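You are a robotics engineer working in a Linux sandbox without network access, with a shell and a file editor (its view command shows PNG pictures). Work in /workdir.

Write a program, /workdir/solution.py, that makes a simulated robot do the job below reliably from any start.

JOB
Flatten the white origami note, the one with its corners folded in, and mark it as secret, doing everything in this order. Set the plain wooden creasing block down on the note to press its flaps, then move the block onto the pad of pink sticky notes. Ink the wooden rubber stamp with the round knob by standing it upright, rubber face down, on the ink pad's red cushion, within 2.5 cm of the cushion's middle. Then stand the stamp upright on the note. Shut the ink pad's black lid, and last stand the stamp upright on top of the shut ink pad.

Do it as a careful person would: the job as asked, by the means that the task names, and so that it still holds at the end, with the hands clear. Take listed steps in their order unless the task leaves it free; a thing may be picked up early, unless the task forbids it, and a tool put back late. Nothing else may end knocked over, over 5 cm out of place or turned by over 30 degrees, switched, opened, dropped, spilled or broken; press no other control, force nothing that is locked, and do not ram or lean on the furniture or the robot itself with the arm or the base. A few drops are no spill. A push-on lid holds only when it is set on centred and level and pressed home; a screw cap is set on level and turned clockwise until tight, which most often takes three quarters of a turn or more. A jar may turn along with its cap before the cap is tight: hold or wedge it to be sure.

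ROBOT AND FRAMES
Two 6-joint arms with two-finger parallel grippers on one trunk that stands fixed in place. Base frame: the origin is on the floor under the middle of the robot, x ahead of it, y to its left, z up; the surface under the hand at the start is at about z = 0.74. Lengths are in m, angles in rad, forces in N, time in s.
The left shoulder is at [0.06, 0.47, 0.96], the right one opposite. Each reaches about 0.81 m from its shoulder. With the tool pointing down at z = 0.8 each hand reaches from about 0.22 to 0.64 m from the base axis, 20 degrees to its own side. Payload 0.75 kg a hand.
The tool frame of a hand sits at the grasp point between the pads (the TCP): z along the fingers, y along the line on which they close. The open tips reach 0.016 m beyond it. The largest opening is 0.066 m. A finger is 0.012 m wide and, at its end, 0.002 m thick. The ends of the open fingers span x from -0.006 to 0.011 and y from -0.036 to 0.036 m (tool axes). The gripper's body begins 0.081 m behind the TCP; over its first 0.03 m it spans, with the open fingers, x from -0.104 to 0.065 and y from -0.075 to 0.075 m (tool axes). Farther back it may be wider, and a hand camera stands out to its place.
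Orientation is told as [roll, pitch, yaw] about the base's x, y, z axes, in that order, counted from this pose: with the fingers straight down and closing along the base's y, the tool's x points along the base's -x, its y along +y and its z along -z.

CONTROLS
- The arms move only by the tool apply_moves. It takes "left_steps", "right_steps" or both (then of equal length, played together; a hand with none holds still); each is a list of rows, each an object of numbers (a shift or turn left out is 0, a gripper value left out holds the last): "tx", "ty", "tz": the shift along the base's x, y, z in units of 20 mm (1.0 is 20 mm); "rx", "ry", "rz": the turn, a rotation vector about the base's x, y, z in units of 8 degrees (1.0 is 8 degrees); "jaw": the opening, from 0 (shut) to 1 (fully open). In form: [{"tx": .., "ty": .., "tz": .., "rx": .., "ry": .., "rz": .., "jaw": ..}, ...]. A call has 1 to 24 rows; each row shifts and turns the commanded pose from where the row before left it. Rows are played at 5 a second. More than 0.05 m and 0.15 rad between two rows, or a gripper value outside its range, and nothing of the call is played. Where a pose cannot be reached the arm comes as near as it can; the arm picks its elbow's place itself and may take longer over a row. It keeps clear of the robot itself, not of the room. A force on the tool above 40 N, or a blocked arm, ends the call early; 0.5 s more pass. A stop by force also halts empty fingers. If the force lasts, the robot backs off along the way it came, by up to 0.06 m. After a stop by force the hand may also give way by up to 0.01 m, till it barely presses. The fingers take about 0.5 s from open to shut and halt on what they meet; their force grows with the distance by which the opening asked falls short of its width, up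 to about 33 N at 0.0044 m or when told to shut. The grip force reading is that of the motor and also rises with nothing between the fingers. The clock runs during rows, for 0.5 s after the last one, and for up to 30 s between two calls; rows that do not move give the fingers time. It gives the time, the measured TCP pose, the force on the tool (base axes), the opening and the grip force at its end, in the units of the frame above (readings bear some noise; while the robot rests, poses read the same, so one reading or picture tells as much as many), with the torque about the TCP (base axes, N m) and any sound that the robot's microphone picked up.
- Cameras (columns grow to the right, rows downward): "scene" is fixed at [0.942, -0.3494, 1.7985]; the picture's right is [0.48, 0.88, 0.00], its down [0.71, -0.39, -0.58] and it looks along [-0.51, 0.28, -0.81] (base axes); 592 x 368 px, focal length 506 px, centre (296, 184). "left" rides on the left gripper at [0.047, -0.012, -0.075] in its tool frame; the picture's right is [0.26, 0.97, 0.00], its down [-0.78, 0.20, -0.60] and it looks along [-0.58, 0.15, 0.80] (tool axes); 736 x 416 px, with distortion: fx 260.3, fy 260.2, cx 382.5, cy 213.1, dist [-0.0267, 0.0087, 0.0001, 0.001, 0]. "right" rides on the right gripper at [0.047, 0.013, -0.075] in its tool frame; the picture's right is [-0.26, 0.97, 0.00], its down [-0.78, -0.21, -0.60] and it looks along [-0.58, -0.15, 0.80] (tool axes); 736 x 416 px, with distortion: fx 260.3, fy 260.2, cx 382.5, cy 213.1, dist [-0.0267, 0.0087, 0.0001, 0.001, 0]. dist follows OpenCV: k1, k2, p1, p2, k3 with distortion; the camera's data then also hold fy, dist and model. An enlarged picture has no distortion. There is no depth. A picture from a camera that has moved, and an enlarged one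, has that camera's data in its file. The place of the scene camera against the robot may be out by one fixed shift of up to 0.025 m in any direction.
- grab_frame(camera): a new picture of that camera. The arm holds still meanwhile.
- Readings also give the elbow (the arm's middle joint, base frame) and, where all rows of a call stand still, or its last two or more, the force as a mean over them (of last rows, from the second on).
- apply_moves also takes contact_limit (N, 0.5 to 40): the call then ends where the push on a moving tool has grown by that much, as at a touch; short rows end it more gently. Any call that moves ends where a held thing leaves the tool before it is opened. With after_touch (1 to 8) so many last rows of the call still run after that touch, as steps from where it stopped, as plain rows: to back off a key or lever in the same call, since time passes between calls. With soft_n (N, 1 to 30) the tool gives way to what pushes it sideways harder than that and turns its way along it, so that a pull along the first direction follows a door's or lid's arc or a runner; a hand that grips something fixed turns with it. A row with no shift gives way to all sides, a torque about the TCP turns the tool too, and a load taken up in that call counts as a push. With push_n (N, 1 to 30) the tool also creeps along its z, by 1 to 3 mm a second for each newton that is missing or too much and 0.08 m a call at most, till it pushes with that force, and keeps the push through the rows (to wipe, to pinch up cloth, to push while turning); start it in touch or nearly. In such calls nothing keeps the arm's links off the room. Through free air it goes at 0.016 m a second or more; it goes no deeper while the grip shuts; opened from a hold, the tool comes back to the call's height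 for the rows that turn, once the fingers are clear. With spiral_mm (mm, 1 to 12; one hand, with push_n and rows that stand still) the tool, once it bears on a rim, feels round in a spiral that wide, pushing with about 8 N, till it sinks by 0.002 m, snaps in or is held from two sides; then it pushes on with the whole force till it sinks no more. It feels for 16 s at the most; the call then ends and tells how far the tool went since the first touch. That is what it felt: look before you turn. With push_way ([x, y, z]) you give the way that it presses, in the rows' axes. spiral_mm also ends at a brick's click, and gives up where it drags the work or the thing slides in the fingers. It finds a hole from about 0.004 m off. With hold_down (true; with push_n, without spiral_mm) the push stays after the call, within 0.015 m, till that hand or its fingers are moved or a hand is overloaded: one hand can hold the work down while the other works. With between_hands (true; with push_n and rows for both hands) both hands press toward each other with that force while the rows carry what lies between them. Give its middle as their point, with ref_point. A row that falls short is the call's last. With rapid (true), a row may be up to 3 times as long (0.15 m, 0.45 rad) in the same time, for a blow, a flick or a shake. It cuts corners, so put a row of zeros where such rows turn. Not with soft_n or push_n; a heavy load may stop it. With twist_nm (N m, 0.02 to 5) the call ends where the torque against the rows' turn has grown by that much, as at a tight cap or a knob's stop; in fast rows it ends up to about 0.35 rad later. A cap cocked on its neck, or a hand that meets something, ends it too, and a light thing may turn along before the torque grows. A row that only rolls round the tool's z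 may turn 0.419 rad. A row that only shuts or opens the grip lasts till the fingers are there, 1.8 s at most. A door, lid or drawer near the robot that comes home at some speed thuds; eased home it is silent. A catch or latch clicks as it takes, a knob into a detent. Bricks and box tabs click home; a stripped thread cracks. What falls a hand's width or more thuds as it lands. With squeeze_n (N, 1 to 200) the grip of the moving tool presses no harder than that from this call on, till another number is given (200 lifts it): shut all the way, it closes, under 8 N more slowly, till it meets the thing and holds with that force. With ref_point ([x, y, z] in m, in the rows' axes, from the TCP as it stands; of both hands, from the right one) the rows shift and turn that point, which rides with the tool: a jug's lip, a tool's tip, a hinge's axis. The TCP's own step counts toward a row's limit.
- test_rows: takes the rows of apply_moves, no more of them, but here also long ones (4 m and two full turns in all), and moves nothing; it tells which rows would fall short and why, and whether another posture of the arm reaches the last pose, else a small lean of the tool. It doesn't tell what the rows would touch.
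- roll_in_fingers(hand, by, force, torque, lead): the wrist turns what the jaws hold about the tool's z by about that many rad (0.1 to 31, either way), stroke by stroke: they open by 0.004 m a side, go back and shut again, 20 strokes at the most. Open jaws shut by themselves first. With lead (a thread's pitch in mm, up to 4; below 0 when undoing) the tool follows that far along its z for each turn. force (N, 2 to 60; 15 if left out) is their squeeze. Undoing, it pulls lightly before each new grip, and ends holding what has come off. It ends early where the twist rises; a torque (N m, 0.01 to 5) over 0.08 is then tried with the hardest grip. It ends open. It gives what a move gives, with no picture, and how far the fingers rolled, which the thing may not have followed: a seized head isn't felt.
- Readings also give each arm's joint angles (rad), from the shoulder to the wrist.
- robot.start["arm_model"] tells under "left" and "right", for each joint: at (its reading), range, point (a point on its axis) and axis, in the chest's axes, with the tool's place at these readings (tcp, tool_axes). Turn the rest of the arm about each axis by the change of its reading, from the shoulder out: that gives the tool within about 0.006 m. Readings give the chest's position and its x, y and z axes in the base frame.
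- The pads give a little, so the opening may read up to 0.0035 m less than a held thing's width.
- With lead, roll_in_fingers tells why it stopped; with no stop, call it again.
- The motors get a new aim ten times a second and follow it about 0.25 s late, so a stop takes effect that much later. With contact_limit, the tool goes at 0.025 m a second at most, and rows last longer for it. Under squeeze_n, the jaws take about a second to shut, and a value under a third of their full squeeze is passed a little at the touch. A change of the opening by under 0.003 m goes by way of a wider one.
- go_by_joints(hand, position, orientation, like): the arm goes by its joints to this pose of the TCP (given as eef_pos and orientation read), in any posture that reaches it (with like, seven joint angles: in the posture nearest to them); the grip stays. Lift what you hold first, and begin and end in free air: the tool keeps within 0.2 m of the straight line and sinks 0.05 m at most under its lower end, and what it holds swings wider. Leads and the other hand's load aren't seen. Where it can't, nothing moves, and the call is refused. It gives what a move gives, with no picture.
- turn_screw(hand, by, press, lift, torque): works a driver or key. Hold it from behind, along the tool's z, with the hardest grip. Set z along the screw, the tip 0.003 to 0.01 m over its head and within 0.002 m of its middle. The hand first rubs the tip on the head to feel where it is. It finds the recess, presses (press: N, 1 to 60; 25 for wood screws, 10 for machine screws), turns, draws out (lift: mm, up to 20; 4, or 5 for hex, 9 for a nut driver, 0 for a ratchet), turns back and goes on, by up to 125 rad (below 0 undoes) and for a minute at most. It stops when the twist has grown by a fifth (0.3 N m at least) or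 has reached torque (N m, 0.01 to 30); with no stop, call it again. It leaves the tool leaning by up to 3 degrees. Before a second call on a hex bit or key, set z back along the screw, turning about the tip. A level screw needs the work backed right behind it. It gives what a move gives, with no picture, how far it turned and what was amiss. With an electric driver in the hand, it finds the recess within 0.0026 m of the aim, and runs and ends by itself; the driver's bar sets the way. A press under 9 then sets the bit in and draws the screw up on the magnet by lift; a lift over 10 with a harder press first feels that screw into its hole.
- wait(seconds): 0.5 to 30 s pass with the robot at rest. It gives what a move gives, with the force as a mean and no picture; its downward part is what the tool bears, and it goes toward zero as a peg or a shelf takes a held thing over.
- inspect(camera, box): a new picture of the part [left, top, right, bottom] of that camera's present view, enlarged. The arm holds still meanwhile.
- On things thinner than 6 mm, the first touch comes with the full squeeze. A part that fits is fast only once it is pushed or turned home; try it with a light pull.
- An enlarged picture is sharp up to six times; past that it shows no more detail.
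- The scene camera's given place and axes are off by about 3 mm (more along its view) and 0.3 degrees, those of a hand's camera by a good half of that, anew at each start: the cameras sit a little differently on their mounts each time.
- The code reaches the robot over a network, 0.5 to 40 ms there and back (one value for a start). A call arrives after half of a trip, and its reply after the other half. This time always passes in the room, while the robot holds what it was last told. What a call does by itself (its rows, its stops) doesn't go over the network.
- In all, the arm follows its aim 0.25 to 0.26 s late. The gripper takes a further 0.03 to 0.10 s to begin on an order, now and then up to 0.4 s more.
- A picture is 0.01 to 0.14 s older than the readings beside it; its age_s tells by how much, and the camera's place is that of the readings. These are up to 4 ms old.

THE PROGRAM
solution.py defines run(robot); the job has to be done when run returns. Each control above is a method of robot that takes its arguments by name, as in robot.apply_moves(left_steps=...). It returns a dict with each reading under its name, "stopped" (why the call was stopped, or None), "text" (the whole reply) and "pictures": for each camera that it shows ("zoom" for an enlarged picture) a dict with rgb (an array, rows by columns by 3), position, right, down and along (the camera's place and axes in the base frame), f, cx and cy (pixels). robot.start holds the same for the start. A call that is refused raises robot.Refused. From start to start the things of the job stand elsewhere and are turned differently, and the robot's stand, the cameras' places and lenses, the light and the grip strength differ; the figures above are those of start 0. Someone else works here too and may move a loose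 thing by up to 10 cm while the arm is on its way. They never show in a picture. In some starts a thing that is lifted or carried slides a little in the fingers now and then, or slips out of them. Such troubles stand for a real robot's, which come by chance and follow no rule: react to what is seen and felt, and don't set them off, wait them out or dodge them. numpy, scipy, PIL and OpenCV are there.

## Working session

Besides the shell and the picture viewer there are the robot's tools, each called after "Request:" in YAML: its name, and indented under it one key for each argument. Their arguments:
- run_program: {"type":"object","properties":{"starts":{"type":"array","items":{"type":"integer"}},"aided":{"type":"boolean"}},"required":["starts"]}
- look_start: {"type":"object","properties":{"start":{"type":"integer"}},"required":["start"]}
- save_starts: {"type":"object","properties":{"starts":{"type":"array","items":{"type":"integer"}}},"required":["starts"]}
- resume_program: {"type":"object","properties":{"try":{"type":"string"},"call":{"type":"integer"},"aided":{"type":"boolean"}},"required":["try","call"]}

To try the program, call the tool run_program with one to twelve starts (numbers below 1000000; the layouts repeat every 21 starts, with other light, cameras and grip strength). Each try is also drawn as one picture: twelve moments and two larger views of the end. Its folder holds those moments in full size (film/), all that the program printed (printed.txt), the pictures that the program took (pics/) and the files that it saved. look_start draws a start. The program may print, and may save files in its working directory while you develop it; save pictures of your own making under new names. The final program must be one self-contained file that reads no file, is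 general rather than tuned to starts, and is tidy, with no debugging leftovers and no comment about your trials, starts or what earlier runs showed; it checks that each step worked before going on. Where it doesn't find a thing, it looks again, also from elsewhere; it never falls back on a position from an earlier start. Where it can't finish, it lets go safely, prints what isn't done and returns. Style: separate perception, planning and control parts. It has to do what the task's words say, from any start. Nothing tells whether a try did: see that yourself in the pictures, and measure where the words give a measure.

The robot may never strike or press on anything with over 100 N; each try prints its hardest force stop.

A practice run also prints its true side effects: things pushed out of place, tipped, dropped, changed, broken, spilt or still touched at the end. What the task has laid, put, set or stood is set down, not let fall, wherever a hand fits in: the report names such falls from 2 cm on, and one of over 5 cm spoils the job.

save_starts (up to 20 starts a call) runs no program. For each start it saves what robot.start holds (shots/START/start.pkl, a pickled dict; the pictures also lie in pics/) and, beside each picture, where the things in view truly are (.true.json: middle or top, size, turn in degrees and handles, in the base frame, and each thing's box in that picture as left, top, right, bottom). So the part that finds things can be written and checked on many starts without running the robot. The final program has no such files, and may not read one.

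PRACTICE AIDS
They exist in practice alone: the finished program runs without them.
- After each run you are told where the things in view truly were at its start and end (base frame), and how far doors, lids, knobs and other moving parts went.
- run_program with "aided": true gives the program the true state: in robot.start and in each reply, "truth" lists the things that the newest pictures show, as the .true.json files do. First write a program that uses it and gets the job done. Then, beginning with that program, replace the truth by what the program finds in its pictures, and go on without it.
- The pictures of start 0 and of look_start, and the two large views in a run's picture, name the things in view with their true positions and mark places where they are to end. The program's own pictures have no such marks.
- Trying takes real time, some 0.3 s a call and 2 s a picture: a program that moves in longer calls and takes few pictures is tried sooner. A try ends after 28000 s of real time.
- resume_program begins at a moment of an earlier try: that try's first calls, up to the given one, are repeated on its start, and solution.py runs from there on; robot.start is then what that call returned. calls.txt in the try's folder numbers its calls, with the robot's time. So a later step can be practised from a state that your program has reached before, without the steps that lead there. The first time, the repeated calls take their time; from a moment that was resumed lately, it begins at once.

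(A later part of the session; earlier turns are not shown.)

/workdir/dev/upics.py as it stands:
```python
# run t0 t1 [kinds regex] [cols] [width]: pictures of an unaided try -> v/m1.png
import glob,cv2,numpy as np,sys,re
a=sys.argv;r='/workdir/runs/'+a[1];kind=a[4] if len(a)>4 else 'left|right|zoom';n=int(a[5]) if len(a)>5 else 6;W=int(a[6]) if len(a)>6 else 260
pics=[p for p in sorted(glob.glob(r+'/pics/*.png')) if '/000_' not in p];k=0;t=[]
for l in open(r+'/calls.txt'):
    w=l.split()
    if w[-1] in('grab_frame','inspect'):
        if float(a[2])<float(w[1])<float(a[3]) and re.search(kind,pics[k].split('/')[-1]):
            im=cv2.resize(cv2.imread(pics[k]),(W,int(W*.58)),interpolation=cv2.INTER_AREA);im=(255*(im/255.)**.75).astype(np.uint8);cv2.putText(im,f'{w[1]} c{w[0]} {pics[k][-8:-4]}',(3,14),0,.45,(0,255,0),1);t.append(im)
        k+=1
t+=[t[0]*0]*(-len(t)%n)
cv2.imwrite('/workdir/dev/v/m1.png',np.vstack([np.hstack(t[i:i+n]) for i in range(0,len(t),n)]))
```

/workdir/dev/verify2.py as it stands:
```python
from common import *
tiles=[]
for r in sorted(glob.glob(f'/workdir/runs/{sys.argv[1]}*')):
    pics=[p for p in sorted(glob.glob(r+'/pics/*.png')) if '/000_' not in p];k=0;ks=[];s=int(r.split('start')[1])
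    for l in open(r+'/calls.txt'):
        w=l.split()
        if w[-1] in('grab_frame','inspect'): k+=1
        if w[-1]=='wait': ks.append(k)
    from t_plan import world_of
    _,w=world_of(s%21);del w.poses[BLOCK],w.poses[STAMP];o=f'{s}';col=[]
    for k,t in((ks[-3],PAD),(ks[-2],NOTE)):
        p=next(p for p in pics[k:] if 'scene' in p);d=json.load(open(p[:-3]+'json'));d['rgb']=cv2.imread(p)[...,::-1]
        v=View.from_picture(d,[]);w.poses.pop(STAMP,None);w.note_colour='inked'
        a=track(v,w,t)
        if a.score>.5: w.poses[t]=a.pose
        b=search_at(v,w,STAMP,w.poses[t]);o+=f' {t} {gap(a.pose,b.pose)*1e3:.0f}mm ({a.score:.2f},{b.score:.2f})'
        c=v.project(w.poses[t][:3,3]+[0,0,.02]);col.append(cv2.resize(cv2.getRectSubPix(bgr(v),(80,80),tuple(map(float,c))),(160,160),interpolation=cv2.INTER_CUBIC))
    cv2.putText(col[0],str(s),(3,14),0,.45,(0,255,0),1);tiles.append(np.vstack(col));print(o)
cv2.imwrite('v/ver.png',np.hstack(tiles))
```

Request:
run_program:
  starts: [147,148,149,150,151,152,153,154,155,156]

```text
start 147: the program ran to its end; ended at 272 s after 251 calls; force stops 0; side effects: none; picture: runs/055_start147/film.png
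truly, at the start (base frame, m): creasing block middle [0.469, -0.259, 0.752], turned 123.0 degrees; folded note middle [0.319, -0.135, 0.744], its own corners [[0.331, -0.103, 0.761], [0.314, -0.169, 0.76], [0.292, -0.272, 0.752], [0.362, -0.002, 0.751]], 58% lying open; sticky notes middle [0.4, 0.11, 0.745], turned 53.0 degrees; rubber stamp middle [0.525, -0.189, 0.777], turned -135.0 degrees; ink pad middle [0.53, 0.068, 0.746], turned -11.0 degrees; ink pad lid middle [0.54, 0.117, 0.784], turned to 100.1 degrees (shut 0.0, open 178.0); pencil middle [0.402, -0.417, 0.827], turned -134.0 degrees; colored pencil middle [0.396, -0.422, 0.826], turned -135.0 degrees; colored pencil middle [0.39, -0.428, 0.827], turned -136.0 degrees; pencil pot middle [0.383, -0.409, 0.788], turned -135.0 degrees; eraser middle [0.354, -0.443, 0.749], turned -79.0 degrees; tape spool middle [0.333, -0.491, 0.784], turned -65.0 degrees; tape roll middle [0.332, -0.487, 0.783], turned -65.0 degrees; tape dispenser middle [0.333, -0.49, 0.768], turned -65.0 degrees; pen cap middle [0.286, -0.486, 0.745], turned 157.0 degrees; black pen middle [0.263, -0.54, 0.745], turned 157.0 degrees
truly, at the end (base frame, m): creasing block middle [0.401, 0.115, 0.762], turned 54.0 degrees; folded note middle [0.308, -0.129, 0.744], its own corners [[0.316, -0.096, 0.761], [0.308, -0.164, 0.76], [0.299, -0.269, 0.751], [0.333, 0.008, 0.751]], 58% lying open; sticky notes middle [0.4, 0.11, 0.745], turned 53.0 degrees; rubber stamp middle [0.528, 0.072, 0.794], turned -11.0 degrees; ink pad middle [0.526, 0.068, 0.746], turned -12.0 degrees; ink pad lid middle [0.526, 0.068, 0.755], turned to -0.0 degrees (shut 0.0, open 178.0); colored pencil middle [0.39, -0.428, 0.827], turned -136.0 degrees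; colored pencil middle [0.396, -0.422, 0.826], turned -135.0 degrees; pencil middle [0.402, -0.417, 0.827], turned -134.0 degrees; pencil pot middle [0.383, -0.409, 0.788], turned -135.0 degrees; tape spool middle [0.333, -0.491, 0.784], turned -65.0 degrees; tape roll middle [0.332, -0.487, 0.783], turned -65.0 degrees; eraser middle [0.354, -0.443, 0.749], turned -79.0 degrees; tape dispenser middle [0.333, -0.49, 0.768], turned -65.0 degrees; pen cap middle [0.286, -0.486, 0.745], turned 157.0 degrees; black pen middle [0.263, -0.54, 0.745], turned 157.0 degrees
truly, parts that move: ink pad lid turns from 0 (shut) to 178 (open) degrees: 100.1 at the start, -0 to 100.2 on the way, -0 at the end; crayon case lid turns from 0 (shut) to 115 (open) degrees: -0 at the start, -0 to -0 on the way, -0 at the end; hole punch lever turns from 0 (shut) to 27 (open) degrees: -0 at the start, -0 to -0 on the way, -0 at the end

start 148: the program ran to its end; ended at 271 s after 244 calls; force stops 0; side effects: none; picture: runs/055_start148/film.png
truly, at the start (base frame, m): creasing block middle [0.308, -0.313, 0.752], turned 49.0 degrees; folded note middle [0.283, -0.1, 0.744], its own corners [[0.296, -0.068, 0.761], [0.279, -0.134, 0.76], [0.257, -0.237, 0.752], [0.327, 0.033, 0.751]], 58% lying open; sticky notes middle [0.248, 0.105, 0.745], turned 120.0 degrees; rubber stamp middle [0.511, -0.199, 0.777], turned -135.0 degrees; ink pad middle [0.535, -0.033, 0.746], turned -60.0 degrees; ink pad lid middle [0.578, -0.008, 0.784], turned to 100.1 degrees (shut 0.0, open 178.0); pencil middle [0.366, -0.381, 0.827], turned -134.0 degrees; colored pencil middle [0.361, -0.387, 0.826], turned -135.0 degrees; colored pencil middle [0.355, -0.393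, 0.827], turned -136.0 degrees; pencil pot middle [0.348, -0.374, 0.788], turned -135.0 degrees; eraser middle [0.319, -0.407, 0.749], turned -79.0 degrees; tape spool middle [0.298, -0.455, 0.784], turned -65.0 degrees; tape roll middle [0.296, -0.451, 0.783], turned -65.0 degrees; tape dispenser middle [0.297, -0.455, 0.768], turned -65.0 degrees; pen cap middle [0.251, -0.45, 0.745], turned 157.0 degrees; black pen middle [0.228, -0.505, 0.745], turned 157.0 degrees
truly, at the end (base frame, m): creasing block middle [0.249, 0.105, 0.762], turned 61.0 degrees; folded note middle [0.309, -0.114, 0.743], its own corners [[0.318, -0.081, 0.761], [0.31, -0.149, 0.76], [0.302, -0.254, 0.751], [0.334, 0.024, 0.751]], 59% lying open; sticky notes middle [0.248, 0.105, 0.745], turned 120.0 degrees; rubber stamp middle [0.539, -0.034, 0.794], turned -43.0 degrees; ink pad middle [0.538, -0.034, 0.746], turned -58.0 degrees; ink pad lid middle [0.537, -0.034, 0.755], turned to -0.0 degrees (shut 0.0, open 178.0); colored pencil middle [0.355, -0.393, 0.827], turned -136.0 degrees; colored pencil middle [0.361, -0.387, 0.826], turned -135.0 degrees; pencil middle [0.366, -0.381, 0.827], turned -134.0 degrees; pencil pot middle [0.348, -0.374, 0.788], turned -135.0 degrees; tape spool middle [0.298, -0.455, 0.784], turned -65.0 degrees; tape roll middle [0.296, -0.451, 0.783], turned -65.0 degrees; tape dispenser middle [0.297, -0.455, 0.768], turned -65.0 degrees; eraser middle [0.319, -0.407, 0.749], turned -79.0 degrees; pen cap middle [0.251, -0.45, 0.745], turned 157.0 degrees; black pen middle [0.228, -0.505, 0.745], turned 157.0 degrees
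truly, parts that move: ink pad lid turns from 0 (shut) to 178 (open) degrees: 100.1 at the start, -0 to 100.2 on the way, -0 at the end; crayon case lid turns from 0 (shut) to 115 (open) degrees: -0 at the start, -0 to -0 on the way, -0 at the end; hole punch lever turns from 0 (shut) to 27 (open) degrees: -0 at the start, -0 to -0 on the way, -0 at the end
Trying again, as the creasing block has moved.

start 149: the program ran to its end; ended at 330 s after 259 calls; force stops 0; side effects: none; picture: runs/055_start149/film.png
truly, at the start (base frame, m): creasing block middle [0.508, -0.272, 0.752], turned 65.0 degrees; folded note middle [0.283, -0.1, 0.744], its own corners [[0.296, -0.067, 0.761], [0.279, -0.134, 0.76], [0.257, -0.237, 0.752], [0.327, 0.033, 0.751]], 58% lying open; sticky notes middle [0.28, 0.154, 0.745], turned 67.0 degrees; rubber stamp middle [0.446, -0.241, 0.777], turned -135.0 degrees; ink pad middle [0.532, -0.008, 0.746], turned -21.0 degrees; ink pad lid middle [0.55, 0.038, 0.784], turned to 100.1 degrees (shut 0.0, open 178.0); pencil middle [0.367, -0.381, 0.827], turned -134.0 degrees; colored pencil middle [0.361, -0.387, 0.826], turned -135.0 degrees; colored pencil middle [0.355, -0.393, 0.827], turned -136.0 degrees; pencil pot middle [0.348, -0.374, 0.788], turned -135.0 degrees; eraser middle [0.319, -0.407, 0.749], turned -79.0 degrees; tape spool middle [0.298, -0.455, 0.784], turned -65.0 degrees; tape roll middle [0.296, -0.451, 0.783], turned -65.0 degrees; tape dispenser middle [0.297, -0.455, 0.768], turned -65.0 degrees; pen cap middle [0.251, -0.45, 0.745], turned 157.0 degrees; black pen middle [0.228, -0.504, 0.745], turned 157.0 degrees
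truly, at the end (base frame, m): creasing block middle [0.284, 0.154, 0.762], turned 67.0 degrees; folded note middle [0.292, -0.103, 0.743], its own corners [[0.304, -0.071, 0.761], [0.29, -0.138, 0.76], [0.271, -0.242, 0.751], [0.331, 0.031, 0.75]], 58% lying open; sticky notes middle [0.28, 0.154, 0.745], turned 67.0 degrees; rubber stamp middle [0.522, -0.003, 0.794], turned -7.0 degrees; ink pad middle [0.53, -0.008, 0.746], turned -22.0 degrees; ink pad lid middle [0.53, -0.008, 0.755], turned to -0.0 degrees (shut 0.0, open 178.0); colored pencil middle [0.355, -0.393, 0.827], turned -136.0 degrees; colored pencil middle [0.361, -0.387, 0.826], turned -135.0 degrees; pencil middle [0.367, -0.381, 0.827], turned -134.0 degrees; tape spool middle [0.298, -0.455, 0.784], turned -65.0 degrees; tape roll middle [0.296, -0.451, 0.783], turned -65.0 degrees; pencil pot middle [0.348, -0.374, 0.788], turned -135.0 degrees; tape dispenser middle [0.297, -0.455, 0.768], turned -65.0 degrees; eraser middle [0.319, -0.407, 0.749], turned -79.0 degrees; black pen middle [0.228, -0.504, 0.745], turned 157.0 degrees; used-up tape core middle [0.237, -0.619, 0.749], turned -135.0 degrees
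truly, parts that move: ink pad lid turns from 0 (shut) to 178 (open) degrees: 100.1 at the start, -0 to 100.2 on the way, -0 at the end; crayon case lid turns from 0 (shut) to 115 (open) degrees: -0 at the start, -0 to -0 on the way, -0 at the end; hole punch lever turns from 0 (shut) to 27 (open) degrees: -0 at the start, -0 to -0 on the way, -0 at the end; embosser lever turns from 0 (shut) to 18 (open) degrees: -0 at the start, -0 to -0 on the way, -0 at the end
Trying again, as a move was stopped in row 4 (left hand): the held thing left the tool.

start 150: the program ran to its end; ended at 253 s after 229 calls; force stops 0; side effects: none; picture: runs/055_start150/film.png
truly, at the start (base frame, m): creasing block middle [0.426, -0.296, 0.752], turned -76.0 degrees; folded note middle [0.319, -0.135, 0.744], its own corners [[0.331, -0.103, 0.761], [0.314, -0.169, 0.76], [0.292, -0.272, 0.752], [0.362, -0.002, 0.751]], 58% lying open; sticky notes middle [0.518, 0.192, 0.745], turned 142.0 degrees; rubber stamp middle [0.626, -0.111, 0.777], turned -135.0 degrees; ink pad middle [0.486, 0.053, 0.746], turned 12.0 degrees; ink pad lid middle [0.475, 0.102, 0.784], turned to 100.1 degrees (shut 0.0, open 178.0); pencil middle [0.402, -0.417, 0.827], turned -134.0 degrees; colored pencil middle [0.396, -0.423, 0.826], turned -135.0 degrees; colored pencil middle [0.39, -0.428, 0.827], turned -136.0 degrees; pencil pot middle [0.383, -0.41, 0.788], turned -135.0 degrees; eraser middle [0.354, -0.443, 0.749], turned -79.0 degrees; tape spool middle [0.333, -0.491, 0.784], turned -65.0 degrees; tape roll middle [0.331, -0.487, 0.783], turned -65.0 degrees; tape dispenser middle [0.332, -0.49, 0.768], turned -65.0 degrees; pen cap middle [0.286, -0.486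, 0.745], turned 157.0 degrees
truly, at the end (base frame, m): creasing block middle [0.52, 0.192, 0.762], turned -97.0 degrees; folded note middle [0.314, -0.141, 0.744], its own corners [[0.326, -0.108, 0.761], [0.311, -0.175, 0.76], [0.291, -0.279, 0.751], [0.354, -0.007, 0.751]], 59% lying open; sticky notes middle [0.518, 0.192, 0.745], turned 142.0 degrees; rubber stamp middle [0.489, 0.054, 0.794], turned 163.0 degrees; ink pad middle [0.486, 0.052, 0.746], turned 12.0 degrees; ink pad lid middle [0.486, 0.052, 0.755], turned to -0.0 degrees (shut 0.0, open 178.0); colored pencil middle [0.39, -0.428, 0.827], turned -136.0 degrees; colored pencil middle [0.396, -0.423, 0.826], turned -135.0 degrees; pencil middle [0.402, -0.417, 0.827], turned -134.0 degrees; pencil pot middle [0.383, -0.41, 0.788], turned -135.0 degrees; tape spool middle [0.333, -0.491, 0.784], turned -65.0 degrees; tape roll middle [0.331, -0.487, 0.783], turned -65.0 degrees; eraser middle [0.354, -0.443, 0.749], turned -79.0 degrees; tape dispenser middle [0.332, -0.49, 0.768], turned -65.0 degrees; pen cap middle [0.286, -0.486, 0.745], turned 157.0 degrees; black pen middle [0.263, -0.54, 0.745], turned 157.0 degrees
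truly, parts that move: ink pad lid turns from 0 (shut) to 178 (open) degrees: 100.1 at the start, -0 to 100.2 on the way, -0 at the end; crayon case lid turns from 0 (shut) to 115 (open) degrees: -0 at the start, -0 to -0 on the way, -0 at the end; hole punch lever turns from 0 (shut) to 27 (open) degrees: -0 at the start, -0 to -0 on the way, -0 at the end

start 151: the program ran to its end; ended at 329 s after 291 calls; force stops 0; side effects: none; picture: runs/055_start151/film.png
truly, at the start (base frame, m): creasing block middle [0.495, -0.304, 0.752], turned 77.0 degrees; folded note middle [0.283, -0.1, 0.744], its own corners [[0.296, -0.067, 0.761], [0.279, -0.134, 0.76], [0.257, -0.237, 0.752], [0.327, 0.033, 0.751]], 58% lying open; sticky notes middle [0.25, 0.095, 0.745], turned 8.0 degrees; rubber stamp middle [0.478, -0.222, 0.777], turned -135.0 degrees; ink pad middle [0.432, 0.074, 0.746], turned -102.0 degrees; ink pad lid middle [0.481, 0.064, 0.784], turned to 100.1 degrees (shut 0.0, open 178.0); pencil middle [0.367, -0.381, 0.827], turned -134.0 degrees; colored pencil middle [0.361, -0.387, 0.826], turned -135.0 degrees; colored pencil middle [0.355, -0.393, 0.827], turned -136.0 degrees; pencil pot middle [0.348, -0.374, 0.788], turned -135.0 degrees; crayon case lid middle [0.869, -0.232, 0.781], turned to -0.0 degrees (shut 0.0, open 115.0); letter sheet middle [0.633, 0.322, 0.74], its own corners [[0.601, 0.496, 0.74], [0.457, 0.335, 0.74], [0.664, 0.148, 0.74], [0.809, 0.309, 0.74]], 100% lying open
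truly, at the end (base frame, m): creasing block middle [0.25, 0.095, 0.762], turned -67.0 degrees; folded note middle [0.285, -0.098, 0.743], its own corners [[0.298, -0.067, 0.761], [0.28, -0.133, 0.76], [0.256, -0.235, 0.747], [0.329, 0.034, 0.746]], 58% lying open; sticky notes middle [0.25, 0.095, 0.745], turned 8.0 degrees; rubber stamp middle [0.43, 0.079, 0.794], turned 166.0 degrees; ink pad middle [0.432, 0.075, 0.746], turned -102.0 degrees; ink pad lid middle [0.431, 0.075, 0.755], turned to -0.0 degrees (shut 0.0, open 178.0); colored pencil middle [0.355, -0.393, 0.827], turned -136.0 degrees; colored pencil middle [0.361, -0.387, 0.826], turned -135.0 degrees; pencil middle [0.367, -0.381, 0.827], turned -134.0 degrees; pencil pot middle [0.348, -0.374, 0.788], turned -135.0 degrees; tape spool middle [0.298, -0.455, 0.784], turned -65.0 degrees; tape roll middle [0.296, -0.451, 0.783], turned -65.0 degrees; tape dispenser middle [0.297, -0.455, 0.768], turned -65.0 degrees; eraser middle [0.319, -0.407, 0.749], turned -79.0 degrees; letter sheet middle [0.633, 0.322, 0.74], its own corners [[0.601, 0.496, 0.74], [0.457, 0.335, 0.74], [0.664, 0.148, 0.74], [0.809, 0.309, 0.74]], 100% lying open
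truly, parts that move: ink pad lid turns from 0 (shut) to 178 (open) degrees: 100.1 at the start, -0 to 100.5 on the way, -0 at the end; crayon case lid turns from 0 (shut) to 115 (open) degrees: -0 at the start, -0 to -0 on the way, -0 at the end; hole punch lever turns from 0 (shut) to 27 (open) degrees: -0 at the start, -0 to -0 on the way, -0 at the end; embosser lever turns from 0 (shut) to 18 (open) degrees: -0 at the start, -0 to -0 on the way, -0 at the end
Trying again, as the creasing block has moved.
Trying again, as the creasing block does not come to rest over the sticky notes.

start 152: the program ran to its end; ended at 238 s after 206 calls; force stops 0; side effects: none; picture: runs/055_start152/film.png
truly, at the start (base frame, m): creasing block middle [0.515, -0.265, 0.752], turned -54.0 degrees; folded note middle [0.283, -0.17, 0.744], its own corners [[0.296, -0.138, 0.761], [0.279, -0.205, 0.76], [0.257, -0.308, 0.752], [0.327, -0.037, 0.751]], 58% lying open; sticky notes middle [0.325, 0.089, 0.745], turned -174.0 degrees; rubber stamp middle [0.502, -0.157, 0.777], turned -135.0 degrees; ink pad middle [0.471, -0.013, 0.746], turned -148.0 degrees; ink pad lid middle [0.498, -0.055, 0.784], turned to 100.1 degrees (shut 0.0, open 178.0); pencil middle [0.366, -0.452, 0.827], turned -134.0 degrees; colored pencil middle [0.361, -0.458, 0.826], turned -135.0 degrees; colored pencil middle [0.355, -0.464, 0.827], turned -136.0 degrees; pencil pot middle [0.348, -0.445, 0.788], turned -135.0 degrees; eraser middle [0.319, -0.478, 0.749], turned -79.0 degrees; tape spool middle [0.298, -0.526, 0.784], turned -65.0 degrees; tape roll middle [0.296, -0.522, 0.783], turned -65.0 degrees; tape dispenser middle [0.297, -0.525, 0.768],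 turned -65.0 degrees; pen cap middle [0.251, -0.521, 0.745], turned 157.0 degrees; letter sheet middle [0.633, 0.251, 0.74], its own corners [[0.601, 0.425, 0.74], [0.457, 0.264, 0.74], [0.664, 0.077, 0.74], [0.809, 0.238, 0.74]], 100% lying open
truly, at the end (base frame, m): creasing block middle [0.325, 0.093, 0.762], turned 111.0 degrees; folded note middle [0.281, -0.172, 0.743], its own corners [[0.294, -0.14, 0.761], [0.277, -0.206, 0.76], [0.253, -0.309, 0.751], [0.325, -0.039, 0.751]], 58% lying open; sticky notes middle [0.325, 0.089, 0.745], turned -174.0 degrees; rubber stamp middle [0.471, -0.009, 0.794], turned -147.0 degrees; ink pad middle [0.471, -0.01, 0.746], turned -148.0 degrees; ink pad lid middle [0.47, -0.009, 0.755], turned to -0.0 degrees (shut 0.0, open 178.0); pencil middle [0.366, -0.452, 0.827], turned -134.0 degrees; colored pencil middle [0.355, -0.464, 0.827], turned -136.0 degrees; colored pencil middle [0.361, -0.458, 0.826], turned -135.0 degrees; pencil pot middle [0.348, -0.445, 0.788], turned -135.0 degrees; tape spool middle [0.298, -0.526, 0.784], turned -65.0 degrees; tape roll middle [0.296, -0.522, 0.783], turned -65.0 degrees; eraser middle [0.319, -0.478, 0.749], turned -79.0 degrees; tape dispenser middle [0.297, -0.525, 0.768], turned -65.0 degrees; black pen middle [0.228, -0.575, 0.745], turned 157.0 degrees; letter sheet middle [0.633, 0.251, 0.74], its own corners [[0.601, 0.425, 0.74], [0.457, 0.264, 0.74], [0.664, 0.077, 0.74], [0.809, 0.238, 0.74]], 100% lying open
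truly, parts that move: ink pad lid turns from 0 (shut) to 178 (open) degrees: 100.1 at the start, -0 to 100.3 on the way, -0 at the end; crayon case lid turns from 0 (shut) to 115 (open) degrees: -0 at the start, -0 to -0 on the way, -0 at the end; hole punch lever turns from 0 (shut) to 27 (open) degrees: -0 at the start, -0 to -0 on the way, -0 at the end

start 153: the program ran to its end; ended at 277 s after 267 calls; force stops 0; side effects: none; picture: runs/055_start153/film.png
truly, at the start (base frame, m): creasing block middle [0.289, -0.309, 0.752], turned 62.0 degrees; folded note middle [0.283, -0.1, 0.744], its own corners [[0.296, -0.068, 0.761], [0.279, -0.134, 0.76], [0.257, -0.237, 0.752], [0.327, 0.033, 0.751]], 58% lying open; sticky notes middle [0.434, 0.215, 0.745], turned 34.0 degrees; rubber stamp middle [0.499, -0.085, 0.777], turned -135.0 degrees; ink pad middle [0.591, 0.054, 0.746], turned -62.0 degrees; ink pad lid middle [0.636, 0.077, 0.784], turned to 100.1 degrees (shut 0.0, open 178.0); pencil middle [0.366, -0.381, 0.827], turned -134.0 degrees; colored pencil middle [0.361, -0.387, 0.826], turned -135.0 degrees; colored pencil middle [0.355, -0.393, 0.827], turned -136.0 degrees; pencil pot middle [0.348, -0.374, 0.788], turned -135.0 degrees; eraser middle [0.319, -0.407, 0.749], turned -79.0 degrees; tape spool middle [0.298, -0.455, 0.784], turned -65.0 degrees; tape roll middle [0.296, -0.451, 0.783], turned -65.0 degrees; tape dispenser middle [0.297, -0.455, 0.768], turned -65.0 degrees; pen cap middle [0.251, -0.45, 0.745], turned 157.0 degrees
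truly, at the end (base frame, m): creasing block middle [0.435, 0.216, 0.762], turned 80.0 degrees; folded note middle [0.308, -0.09, 0.744], its own corners [[0.324, -0.059, 0.761], [0.301, -0.124, 0.76], [0.269, -0.224, 0.751], [0.364, 0.038, 0.751]], 58% lying open; sticky notes middle [0.434, 0.215, 0.745], turned 34.0 degrees; rubber stamp middle [0.594, 0.05, 0.794], turned 164.0 degrees; ink pad middle [0.591, 0.053, 0.746], turned -61.0 degrees; ink pad lid middle [0.59, 0.053, 0.755], turned to -0.0 degrees (shut 0.0, open 178.0); colored pencil middle [0.355, -0.393, 0.827], turned -136.0 degrees; colored pencil middle [0.361, -0.387, 0.826], turned -135.0 degrees; pencil middle [0.366, -0.381, 0.827], turned -134.0 degrees; tape spool middle [0.298, -0.455, 0.784], turned -65.0 degrees; tape roll middle [0.296, -0.451, 0.783], turned -65.0 degrees; pencil pot middle [0.348, -0.374, 0.788], turned -135.0 degrees; tape dispenser middle [0.297, -0.455, 0.768], turned -65.0 degrees; eraser middle [0.319, -0.407, 0.749], turned -79.0 degrees; black pen middle [0.228, -0.505, 0.745], turned 157.0 degrees; used-up tape core middle [0.237, -0.619, 0.749], turned -135.0 degrees
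truly, parts that move: ink pad lid turns from 0 (shut) to 178 (open) degrees: 100.1 at the start, -0 to 100.2 on the way, -0 at the end; crayon case lid turns from 0 (shut) to 115 (open) degrees: -0 at the start, -0 to -0 on the way, -0 at the end; hole punch lever turns from 0 (shut) to 27 (open) degrees: -0 at the start, -0 to -0 on the way, -0 at the end

start 154: the program ran to its end; ended at 273 s after 221 calls; force stops 0; side effects: none; picture: runs/055_start154/film.png
truly, at the start (base frame, m): creasing block middle [0.38, -0.315, 0.752], turned 137.0 degrees; folded note middle [0.283, -0.17, 0.744], its own corners [[0.296, -0.138, 0.761], [0.279, -0.204, 0.76], [0.257, -0.308, 0.752], [0.327, -0.037, 0.751]], 58% lying open; sticky notes middle [0.416, 0.134, 0.745], turned 121.0 degrees; rubber stamp middle [0.527, -0.1, 0.777], turned -135.0 degrees; ink pad middle [0.486, 0.016, 0.746], turned 44.0 degrees; ink pad lid middle [0.452, 0.052, 0.784], turned to 100.1 degrees (shut 0.0, open 178.0); pencil middle [0.367, -0.452, 0.827], turned -134.0 degrees; colored pencil middle [0.361, -0.458, 0.826], turned -135.0 degrees; colored pencil middle [0.355, -0.463, 0.827], turned -136.0 degrees; pencil pot middle [0.348, -0.445, 0.788], turned -135.0 degrees; eraser middle [0.319, -0.478, 0.749], turned -79.0 degrees; tape spool middle [0.298, -0.526, 0.784], turned -65.0 degrees; tape roll middle [0.296, -0.522, 0.783], turned -65.0 degrees; tape dispenser middle [0.297, -0.525, 0.768], turned -65.0 degrees; pen cap middle [0.251, -0.521, 0.745], turned 157.0 degrees
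truly, at the end (base frame, m): creasing block middle [0.417, 0.133, 0.762], turned 48.0 degrees; folded note middle [0.288, -0.182, 0.744], its own corners [[0.301, -0.15, 0.761], [0.282, -0.216, 0.76], [0.257, -0.319, 0.751], [0.335, -0.051, 0.751]], 58% lying open; sticky notes middle [0.416, 0.134, 0.745], turned 121.0 degrees; rubber stamp middle [0.489, 0.016, 0.794], turned 57.0 degrees; ink pad middle [0.487, 0.016, 0.746], turned 44.0 degrees; ink pad lid middle [0.488, 0.015, 0.755], turned to -0.0 degrees (shut 0.0, open 178.0); colored pencil middle [0.355, -0.463, 0.827], turned -136.0 degrees; colored pencil middle [0.361, -0.458, 0.826], turned -135.0 degrees; pencil middle [0.367, -0.452, 0.827], turned -134.0 degrees; tape spool middle [0.298, -0.526, 0.784], turned -65.0 degrees; tape roll middle [0.296, -0.522, 0.783], turned -65.0 degrees; tape dispenser middle [0.297, -0.525, 0.768], turned -65.0 degrees; pencil pot middle [0.348, -0.445, 0.788], turned -135.0 degrees; eraser middle [0.319, -0.478, 0.749], turned -79.0 degrees; pen cap middle [0.251, -0.521, 0.745], turned 157.0 degrees; black pen middle [0.228, -0.575, 0.745], turned 157.0 degrees
truly, parts that move: ink pad lid turns from 0 (shut) to 178 (open) degrees: 100.1 at the start, -0 to 100.1 on the way, -0 at the end; crayon case lid turns from 0 (shut) to 115 (open) degrees: -0 at the start, -0 to -0 on the way, -0 at the end; hole punch lever turns from 0 (shut) to 27 (open) degrees: -0 at the start, -0 to -0 on the way, -0 at the end

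start 155: the program ran to its end; ended at 258 s after 254 calls; force stops 0; side effects: none; picture: runs/055_start155/film.png
truly, at the start (base frame, m): creasing block middle [0.604, -0.154, 0.752], turned -97.0 degrees; folded note middle [0.421, -0.12, 0.744], its own corners [[0.407, -0.088, 0.761], [0.442, -0.147, 0.76], [0.499, -0.236, 0.752], [0.357, 0.005, 0.751]], 58% lying open; sticky notes middle [0.277, -0.009, 0.745], turned -178.0 degrees; rubber stamp middle [0.572, 0.116, 0.777], turned -90.0 degrees; ink pad middle [0.496, 0.206, 0.746], turned 89.0 degrees; ink pad lid middle [0.446, 0.207, 0.784], turned to 100.1 degrees (shut 0.0, open 178.0); letter sheet middle [0.37, 0.425, 0.74], its own corners [[0.225, 0.525, 0.74], [0.236, 0.31, 0.74], [0.515, 0.324, 0.74], [0.504, 0.54, 0.74]], 100% lying open; ruler middle [0.572, 0.445, 0.741], turned -89.0 degrees; hole punch lever middle [0.698, 0.4, 0.795], turned to -0.0 degrees (shut 0.0, open 27.0); hole punch middle [0.687, 0.399, 0.762], turned -84.0 degrees; embosser lever middle [0.694, 0.544, 0.788], turned to -0.0 degrees (shut 0.0, open 18.0); star embosser middle [0.69, 0.545, 0.757], turned -98.0 degrees; pencil middle [0.679, -0.261, 0.827], turned -89.0 degrees; colored pencil middle [0.679, -0.269, 0.826], turned -90.0 degrees; colored pencil middle [0.679, -0.277, 0.827], turned -91.0 degrees; origami square middle [0.48, 0.685, 0.74], its own corners [[0.397, 0.75, 0.74], [0.415, 0.601, 0.74], [0.564, 0.62, 0.74], [0.545, 0.768, 0.74]], 100% lying open
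truly, at the end (base frame, m): creasing block middle [0.278, -0.005, 0.762], turned -60.0 degrees; folded note middle [0.416, -0.116, 0.744], its own corners [[0.404, -0.084, 0.761], [0.436, -0.144, 0.76], [0.488, -0.236, 0.751], [0.36, 0.012, 0.751]], 58% lying open; sticky notes middle [0.277, -0.008, 0.745], turned -179.0 degrees; rubber stamp middle [0.491, 0.207, 0.794], turned 0.0 degrees; ink pad middle [0.498, 0.205, 0.746], turned 89.0 degrees; ink pad lid middle [0.498, 0.205, 0.755], turned to -0.0 degrees (shut 0.0, open 178.0); letter sheet middle [0.37, 0.425, 0.74], its own corners [[0.225, 0.525, 0.74], [0.236, 0.31, 0.74], [0.515, 0.324, 0.74], [0.504, 0.54, 0.74]], 100% lying open; index card middle [0.39, -0.615, 0.74], its own corners [[0.348, -0.554, 0.74], [0.356, -0.681, 0.74], [0.432, -0.676, 0.74], [0.423, -0.549, 0.74]], 100% lying open; pen cap middle [0.646, -0.391, 0.745], turned -158.0 degrees; colored pencil middle [0.679, -0.277, 0.827], turned -91.0 degrees; tape roll middle [0.678, -0.36, 0.783], turned -20.0 degrees; colored pencil middle [0.679, -0.269, 0.826], turned -90.0 degrees; pencil middle [0.679, -0.261, 0.827], turned -89.0 degrees; pencil pot middle [0.66, -0.269, 0.788], turned -90.0 degrees; black pen middle [0.668, -0.446, 0.745], turned -158.0 degrees; eraser middle [0.663, -0.313, 0.749], turned -34.0 degrees
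truly, parts that move: ink pad lid turns from 0 (shut) to 178 (open) degrees: 100.1 at the start, -0 to 100.2 on the way, -0 at the end; hole punch lever turns from 0 (shut) to 27 (open) degrees: -0 at the start, -0 to -0 on the way, -0 at the end; embosser lever turns from 0 (shut) to 18 (open) degrees: -0 at the start, -0 to -0 on the way, -0 at the end; crayon case lid turns from 0 (shut) to 115 (open) degrees: -0 at the start, -0 to -0 on the way, -0 at the end

start 156: the program ran to its end; ended at 308 s after 270 calls; force stops 0; side effects: none; picture: runs/055_start156/film.png
truly, at the start (base frame, m): creasing block middle [0.475, -0.304, 0.752], turned -73.0 degrees; folded note middle [0.283, -0.1, 0.744], its own corners [[0.296, -0.068, 0.761], [0.279, -0.134, 0.76], [0.257, -0.237, 0.752], [0.327, 0.033, 0.751]], 58% lying open; sticky notes middle [0.319, 0.19, 0.745], turned 111.0 degrees; rubber stamp middle [0.501, -0.032, 0.777], turned -135.0 degrees; ink pad middle [0.474, 0.086, 0.746], turned -40.0 degrees; ink pad lid middle [0.506, 0.125, 0.784], turned to 100.1 degrees (shut 0.0, open 178.0); pencil middle [0.366, -0.381, 0.827], turned -134.0 degrees; colored pencil middle [0.361, -0.387, 0.826], turned -135.0 degrees; colored pencil middle [0.355, -0.393, 0.827], turned -136.0 degrees; pencil pot middle [0.348, -0.374, 0.788], turned -135.0 degrees; eraser middle [0.319, -0.407, 0.749], turned -79.0 degrees; tape spool middle [0.298, -0.455, 0.784], turned -65.0 degrees; tape roll middle [0.296, -0.451, 0.783], turned -65.0 degrees; tape dispenser middle [0.297, -0.455, 0.768], turned -65.0 degrees
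truly, at the end (base frame, m): creasing block middle [0.317, 0.187, 0.762], turned -115.0 degrees; folded note middle [0.276, -0.094, 0.743], its own corners [[0.288, -0.061, 0.761], [0.273, -0.128, 0.76], [0.253, -0.232, 0.751], [0.316, 0.04, 0.751]], 58% lying open; sticky notes middle [0.319, 0.19, 0.745], turned 111.0 degrees; rubber stamp middle [0.472, 0.088, 0.794], turned -10.0 degrees; ink pad middle [0.474, 0.085, 0.746], turned -40.0 degrees; ink pad lid middle [0.474, 0.085, 0.755], turned to -0.0 degrees (shut 0.0, open 178.0); colored pencil middle [0.355, -0.393, 0.827], turned -136.0 degrees; colored pencil middle [0.361, -0.387, 0.826], turned -135.0 degrees; pencil middle [0.366, -0.381, 0.827], turned -134.0 degrees; tape spool middle [0.298, -0.455, 0.784], turned -65.0 degrees; tape roll middle [0.296, -0.451, 0.783], turned -65.0 degrees; pencil pot middle [0.348, -0.374, 0.788], turned -135.0 degrees; tape dispenser middle [0.297, -0.455, 0.768], turned -65.0 degrees; eraser middle [0.319, -0.407, 0.749], turned -79.0 degrees; black pen middle [0.228, -0.505, 0.745], turned 157.0 degrees; letter sheet middle [0.633, 0.322, 0.74], its own corners [[0.601, 0.495, 0.74], [0.457, 0.335, 0.74], [0.664, 0.148, 0.74], [0.809, 0.308, 0.74]], 100% lying open
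truly, parts that move: ink pad lid turns from 0 (shut) to 178 (open) degrees: 100.1 at the start, -0 to 100.1 on the way, -0 at the end; crayon case lid turns from 0 (shut) to 115 (open) degrees: -0 at the start, -0 to -0 on the way, -0 at the end; hole punch lever turns from 0 (shut) to 27 (open) degrees: -0 at the start, -0 to -0 on the way, -0 at the end
Trying again, as a move was stopped in row 6 (right hand): the held thing left the tool.
```

```bash
cd /workdir/dev; export OPENBLAS_NUM_THREADS=1; cat verify.py; python3 verify.py 055; python3 verify2.py 055; cat ../runs/055_*/printed.txt
```

```text
import sys,glob,cv2,numpy as np
rows=[]
runs=sorted(glob.glob(f'/workdir/runs/{sys.argv[1]}*'))
for r in runs:
    pics=[p for p in sorted(glob.glob(r+'/pics/*.png')) if '/000_' not in p];k=0;row=[]
    for l in open(r+'/calls.txt'):
        w=l.split()
        if w[-1] in('grab_frame','inspect'): k+=1
        if w[-1]=='wait':
            im=cv2.imread(pics[k])[:416,130:630];im=(255*(im/255.)**.75).astype(np.uint8)
            im=cv2.resize(im[::-1,::-1],(240,200),interpolation=cv2.INTER_AREA)
            cv2.putText(im,f"{r.split('start')[1]} {w[1]}",(3,14),0,.45,(0,255,0),1);row.append(im)
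    rows.append(row)
for j in range(0,len(rows),5):
    part=rows[j:j+5];n=max(map(len,part))
    cv2.imwrite(f'v/ver{j//5}.png',np.vstack([np.hstack(r+[np.zeros_like(r[0])]*(n-len(r))) for r in part]))
147 ink pad 3mm (0.88,0.40) folded note 10mm (1.07,0.80)
148 ink pad 1mm (0.74,1.03) folded note 13mm (0.93,0.73)
149 ink pad 8mm (0.84,0.41) folded note 8mm (0.92,0.82)
150 ink pad 6mm (0.86,0.87) folded note 7mm (0.80,0.70)
151 ink pad 1mm (0.86,0.85) folded note 11mm (0.93,0.74)
152 ink pad 3mm (0.92,1.04) folded note 6mm (0.99,0.82)
153 ink pad 3mm (0.71,0.93) folded note 10mm (0.81,0.35)
154 ink pad 2mm (0.79,1.00) folded note 5mm (1.03,0.92)
155 ink pad 1mm (0.83,0.42) folded note 6mm (1.00,0.89)
156 ink pad 1mm (0.92,0.92) folded note 9mm (1.00,0.76)
Trying again, as the creasing block has moved.
Trying again, as a move was stopped in row 4 (left hand): the held thing left the tool.
Trying again, as the creasing block has moved.
Trying again, as the creasing block does not come to rest over the sticky notes.
Trying again, as a move was stopped in row 6 (right hand): the held thing left the tool.
```

View /workdir/dev/v/ver0.png

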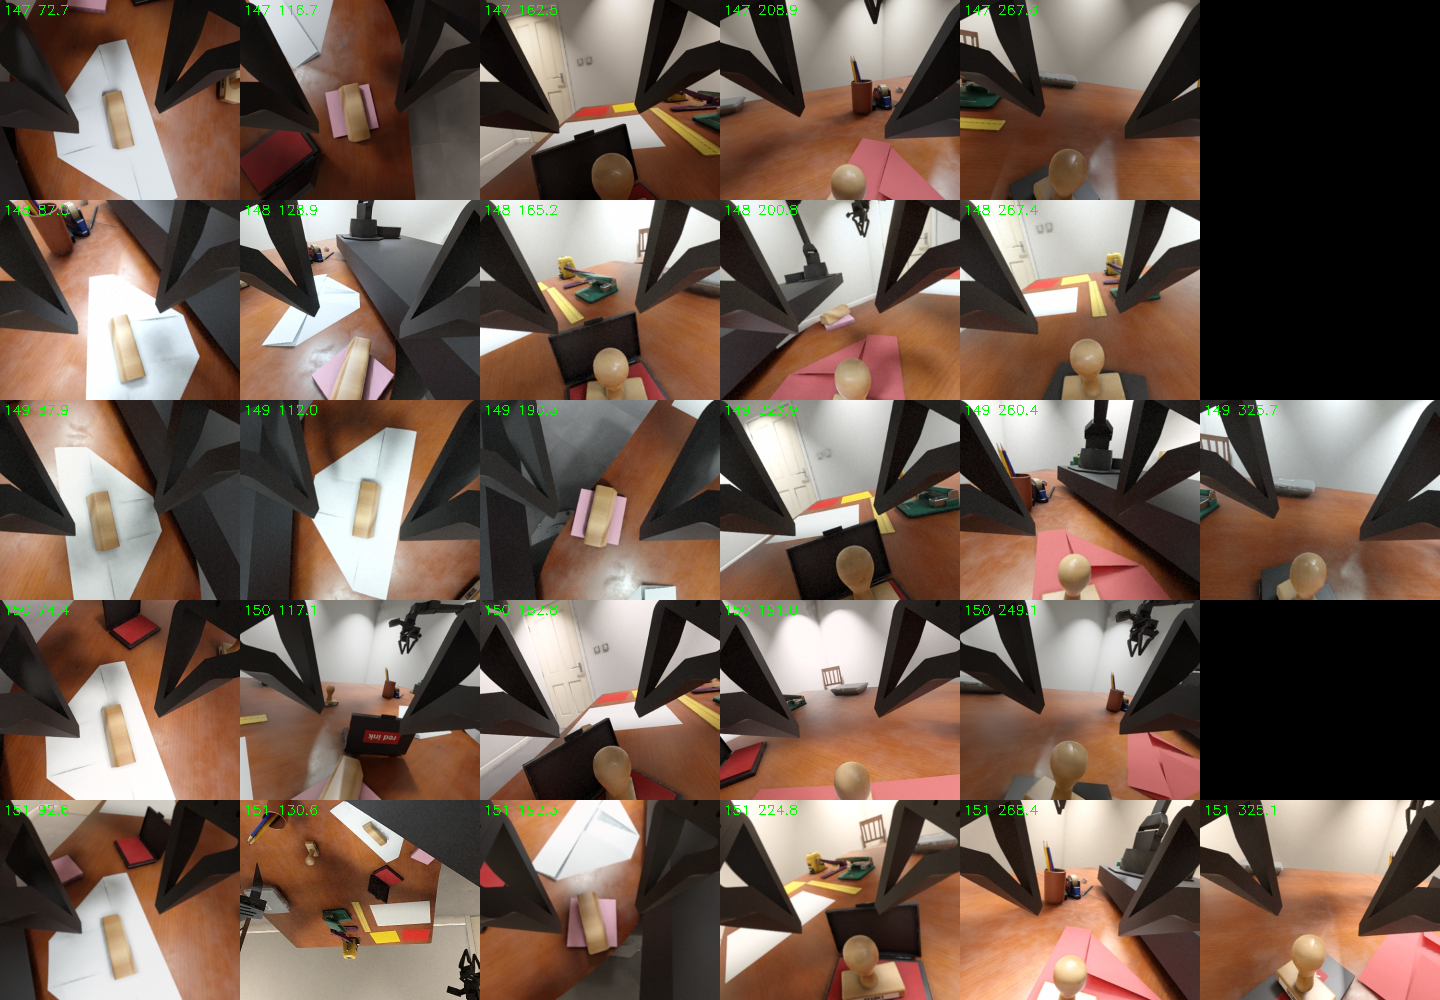

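View /workdir/dev/v/ver1.png

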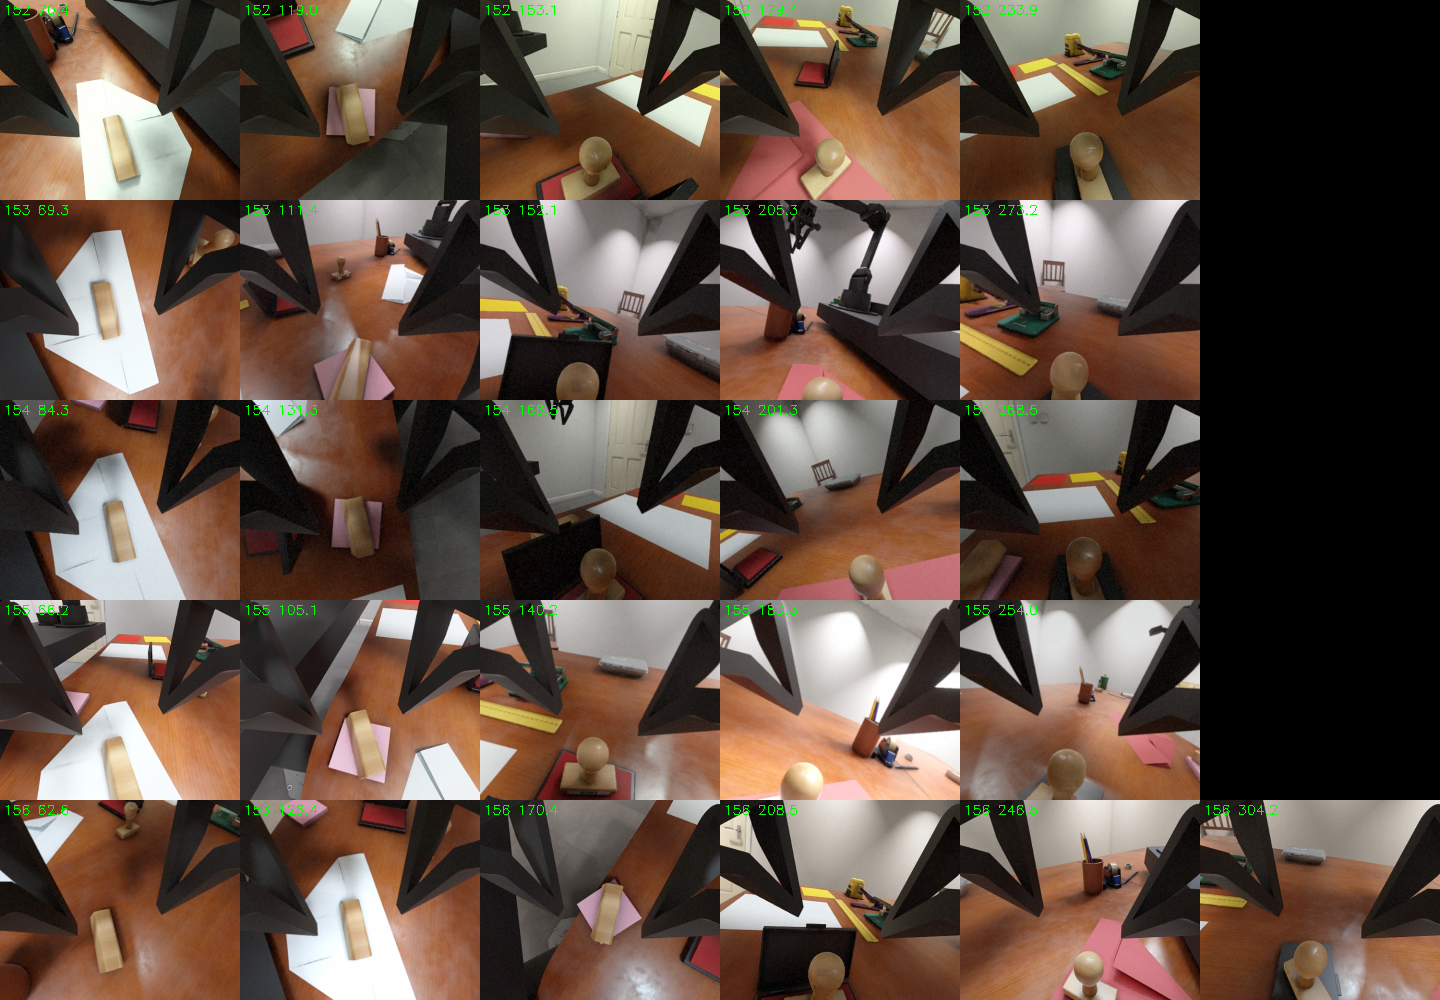

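```bash
cd /workdir/dev; export OPENBLAS_NUM_THREADS=1; awk '$2>92 && $2<195' ../runs/055_start151/calls.txt | awk '{printf "%s:%s ", $2,substr($4,1,1)}'; echo; python3 upics.py 055_start151 93 185 'left|right' 6 260
```

```text
92.6:w 92.6:g 92.7:g 92.7:g 92.9:g 102.7:a 102.7:g 104.3:a 104.3:g 105.7:a 107.4:a 107.4:g 108.3:a 109.6:a 110.9:a 112.7:a 112.7:g 118.2:a 120.5:a 120.5:g 120.6:g 122.5:a 122.5:g 122.7:g 122.8:g 122.8:i 122.8:g 122.9:i 122.9:g 124.7:a 124.7:g 124.8:g 126.7:a 126.7:g 126.8:g 126.9:g 126.9:i 128.9:a 128.9:g 129.0:g 130.6:w 136.0:a 138.9:a 140.6:a 142.9:a 144.6:a 145.7:a 148.6:a 148.6:g 160.8:a 160.8:g 162.4:a 162.4:g 163.8:a 165.5:a 165.5:g 167.0:a 168.3:a 170.0:a 170.0:g 175.6:a 178.3:a 178.3:g 178.4:g 179.8:a 181.1:a 182.6:a 183.5:a 184.4:a 185.3:a 186.0:a 187.8:a 189.4:a 190.8:a 192.3:w 192.3:g 192.4:g 192.5:g 
```

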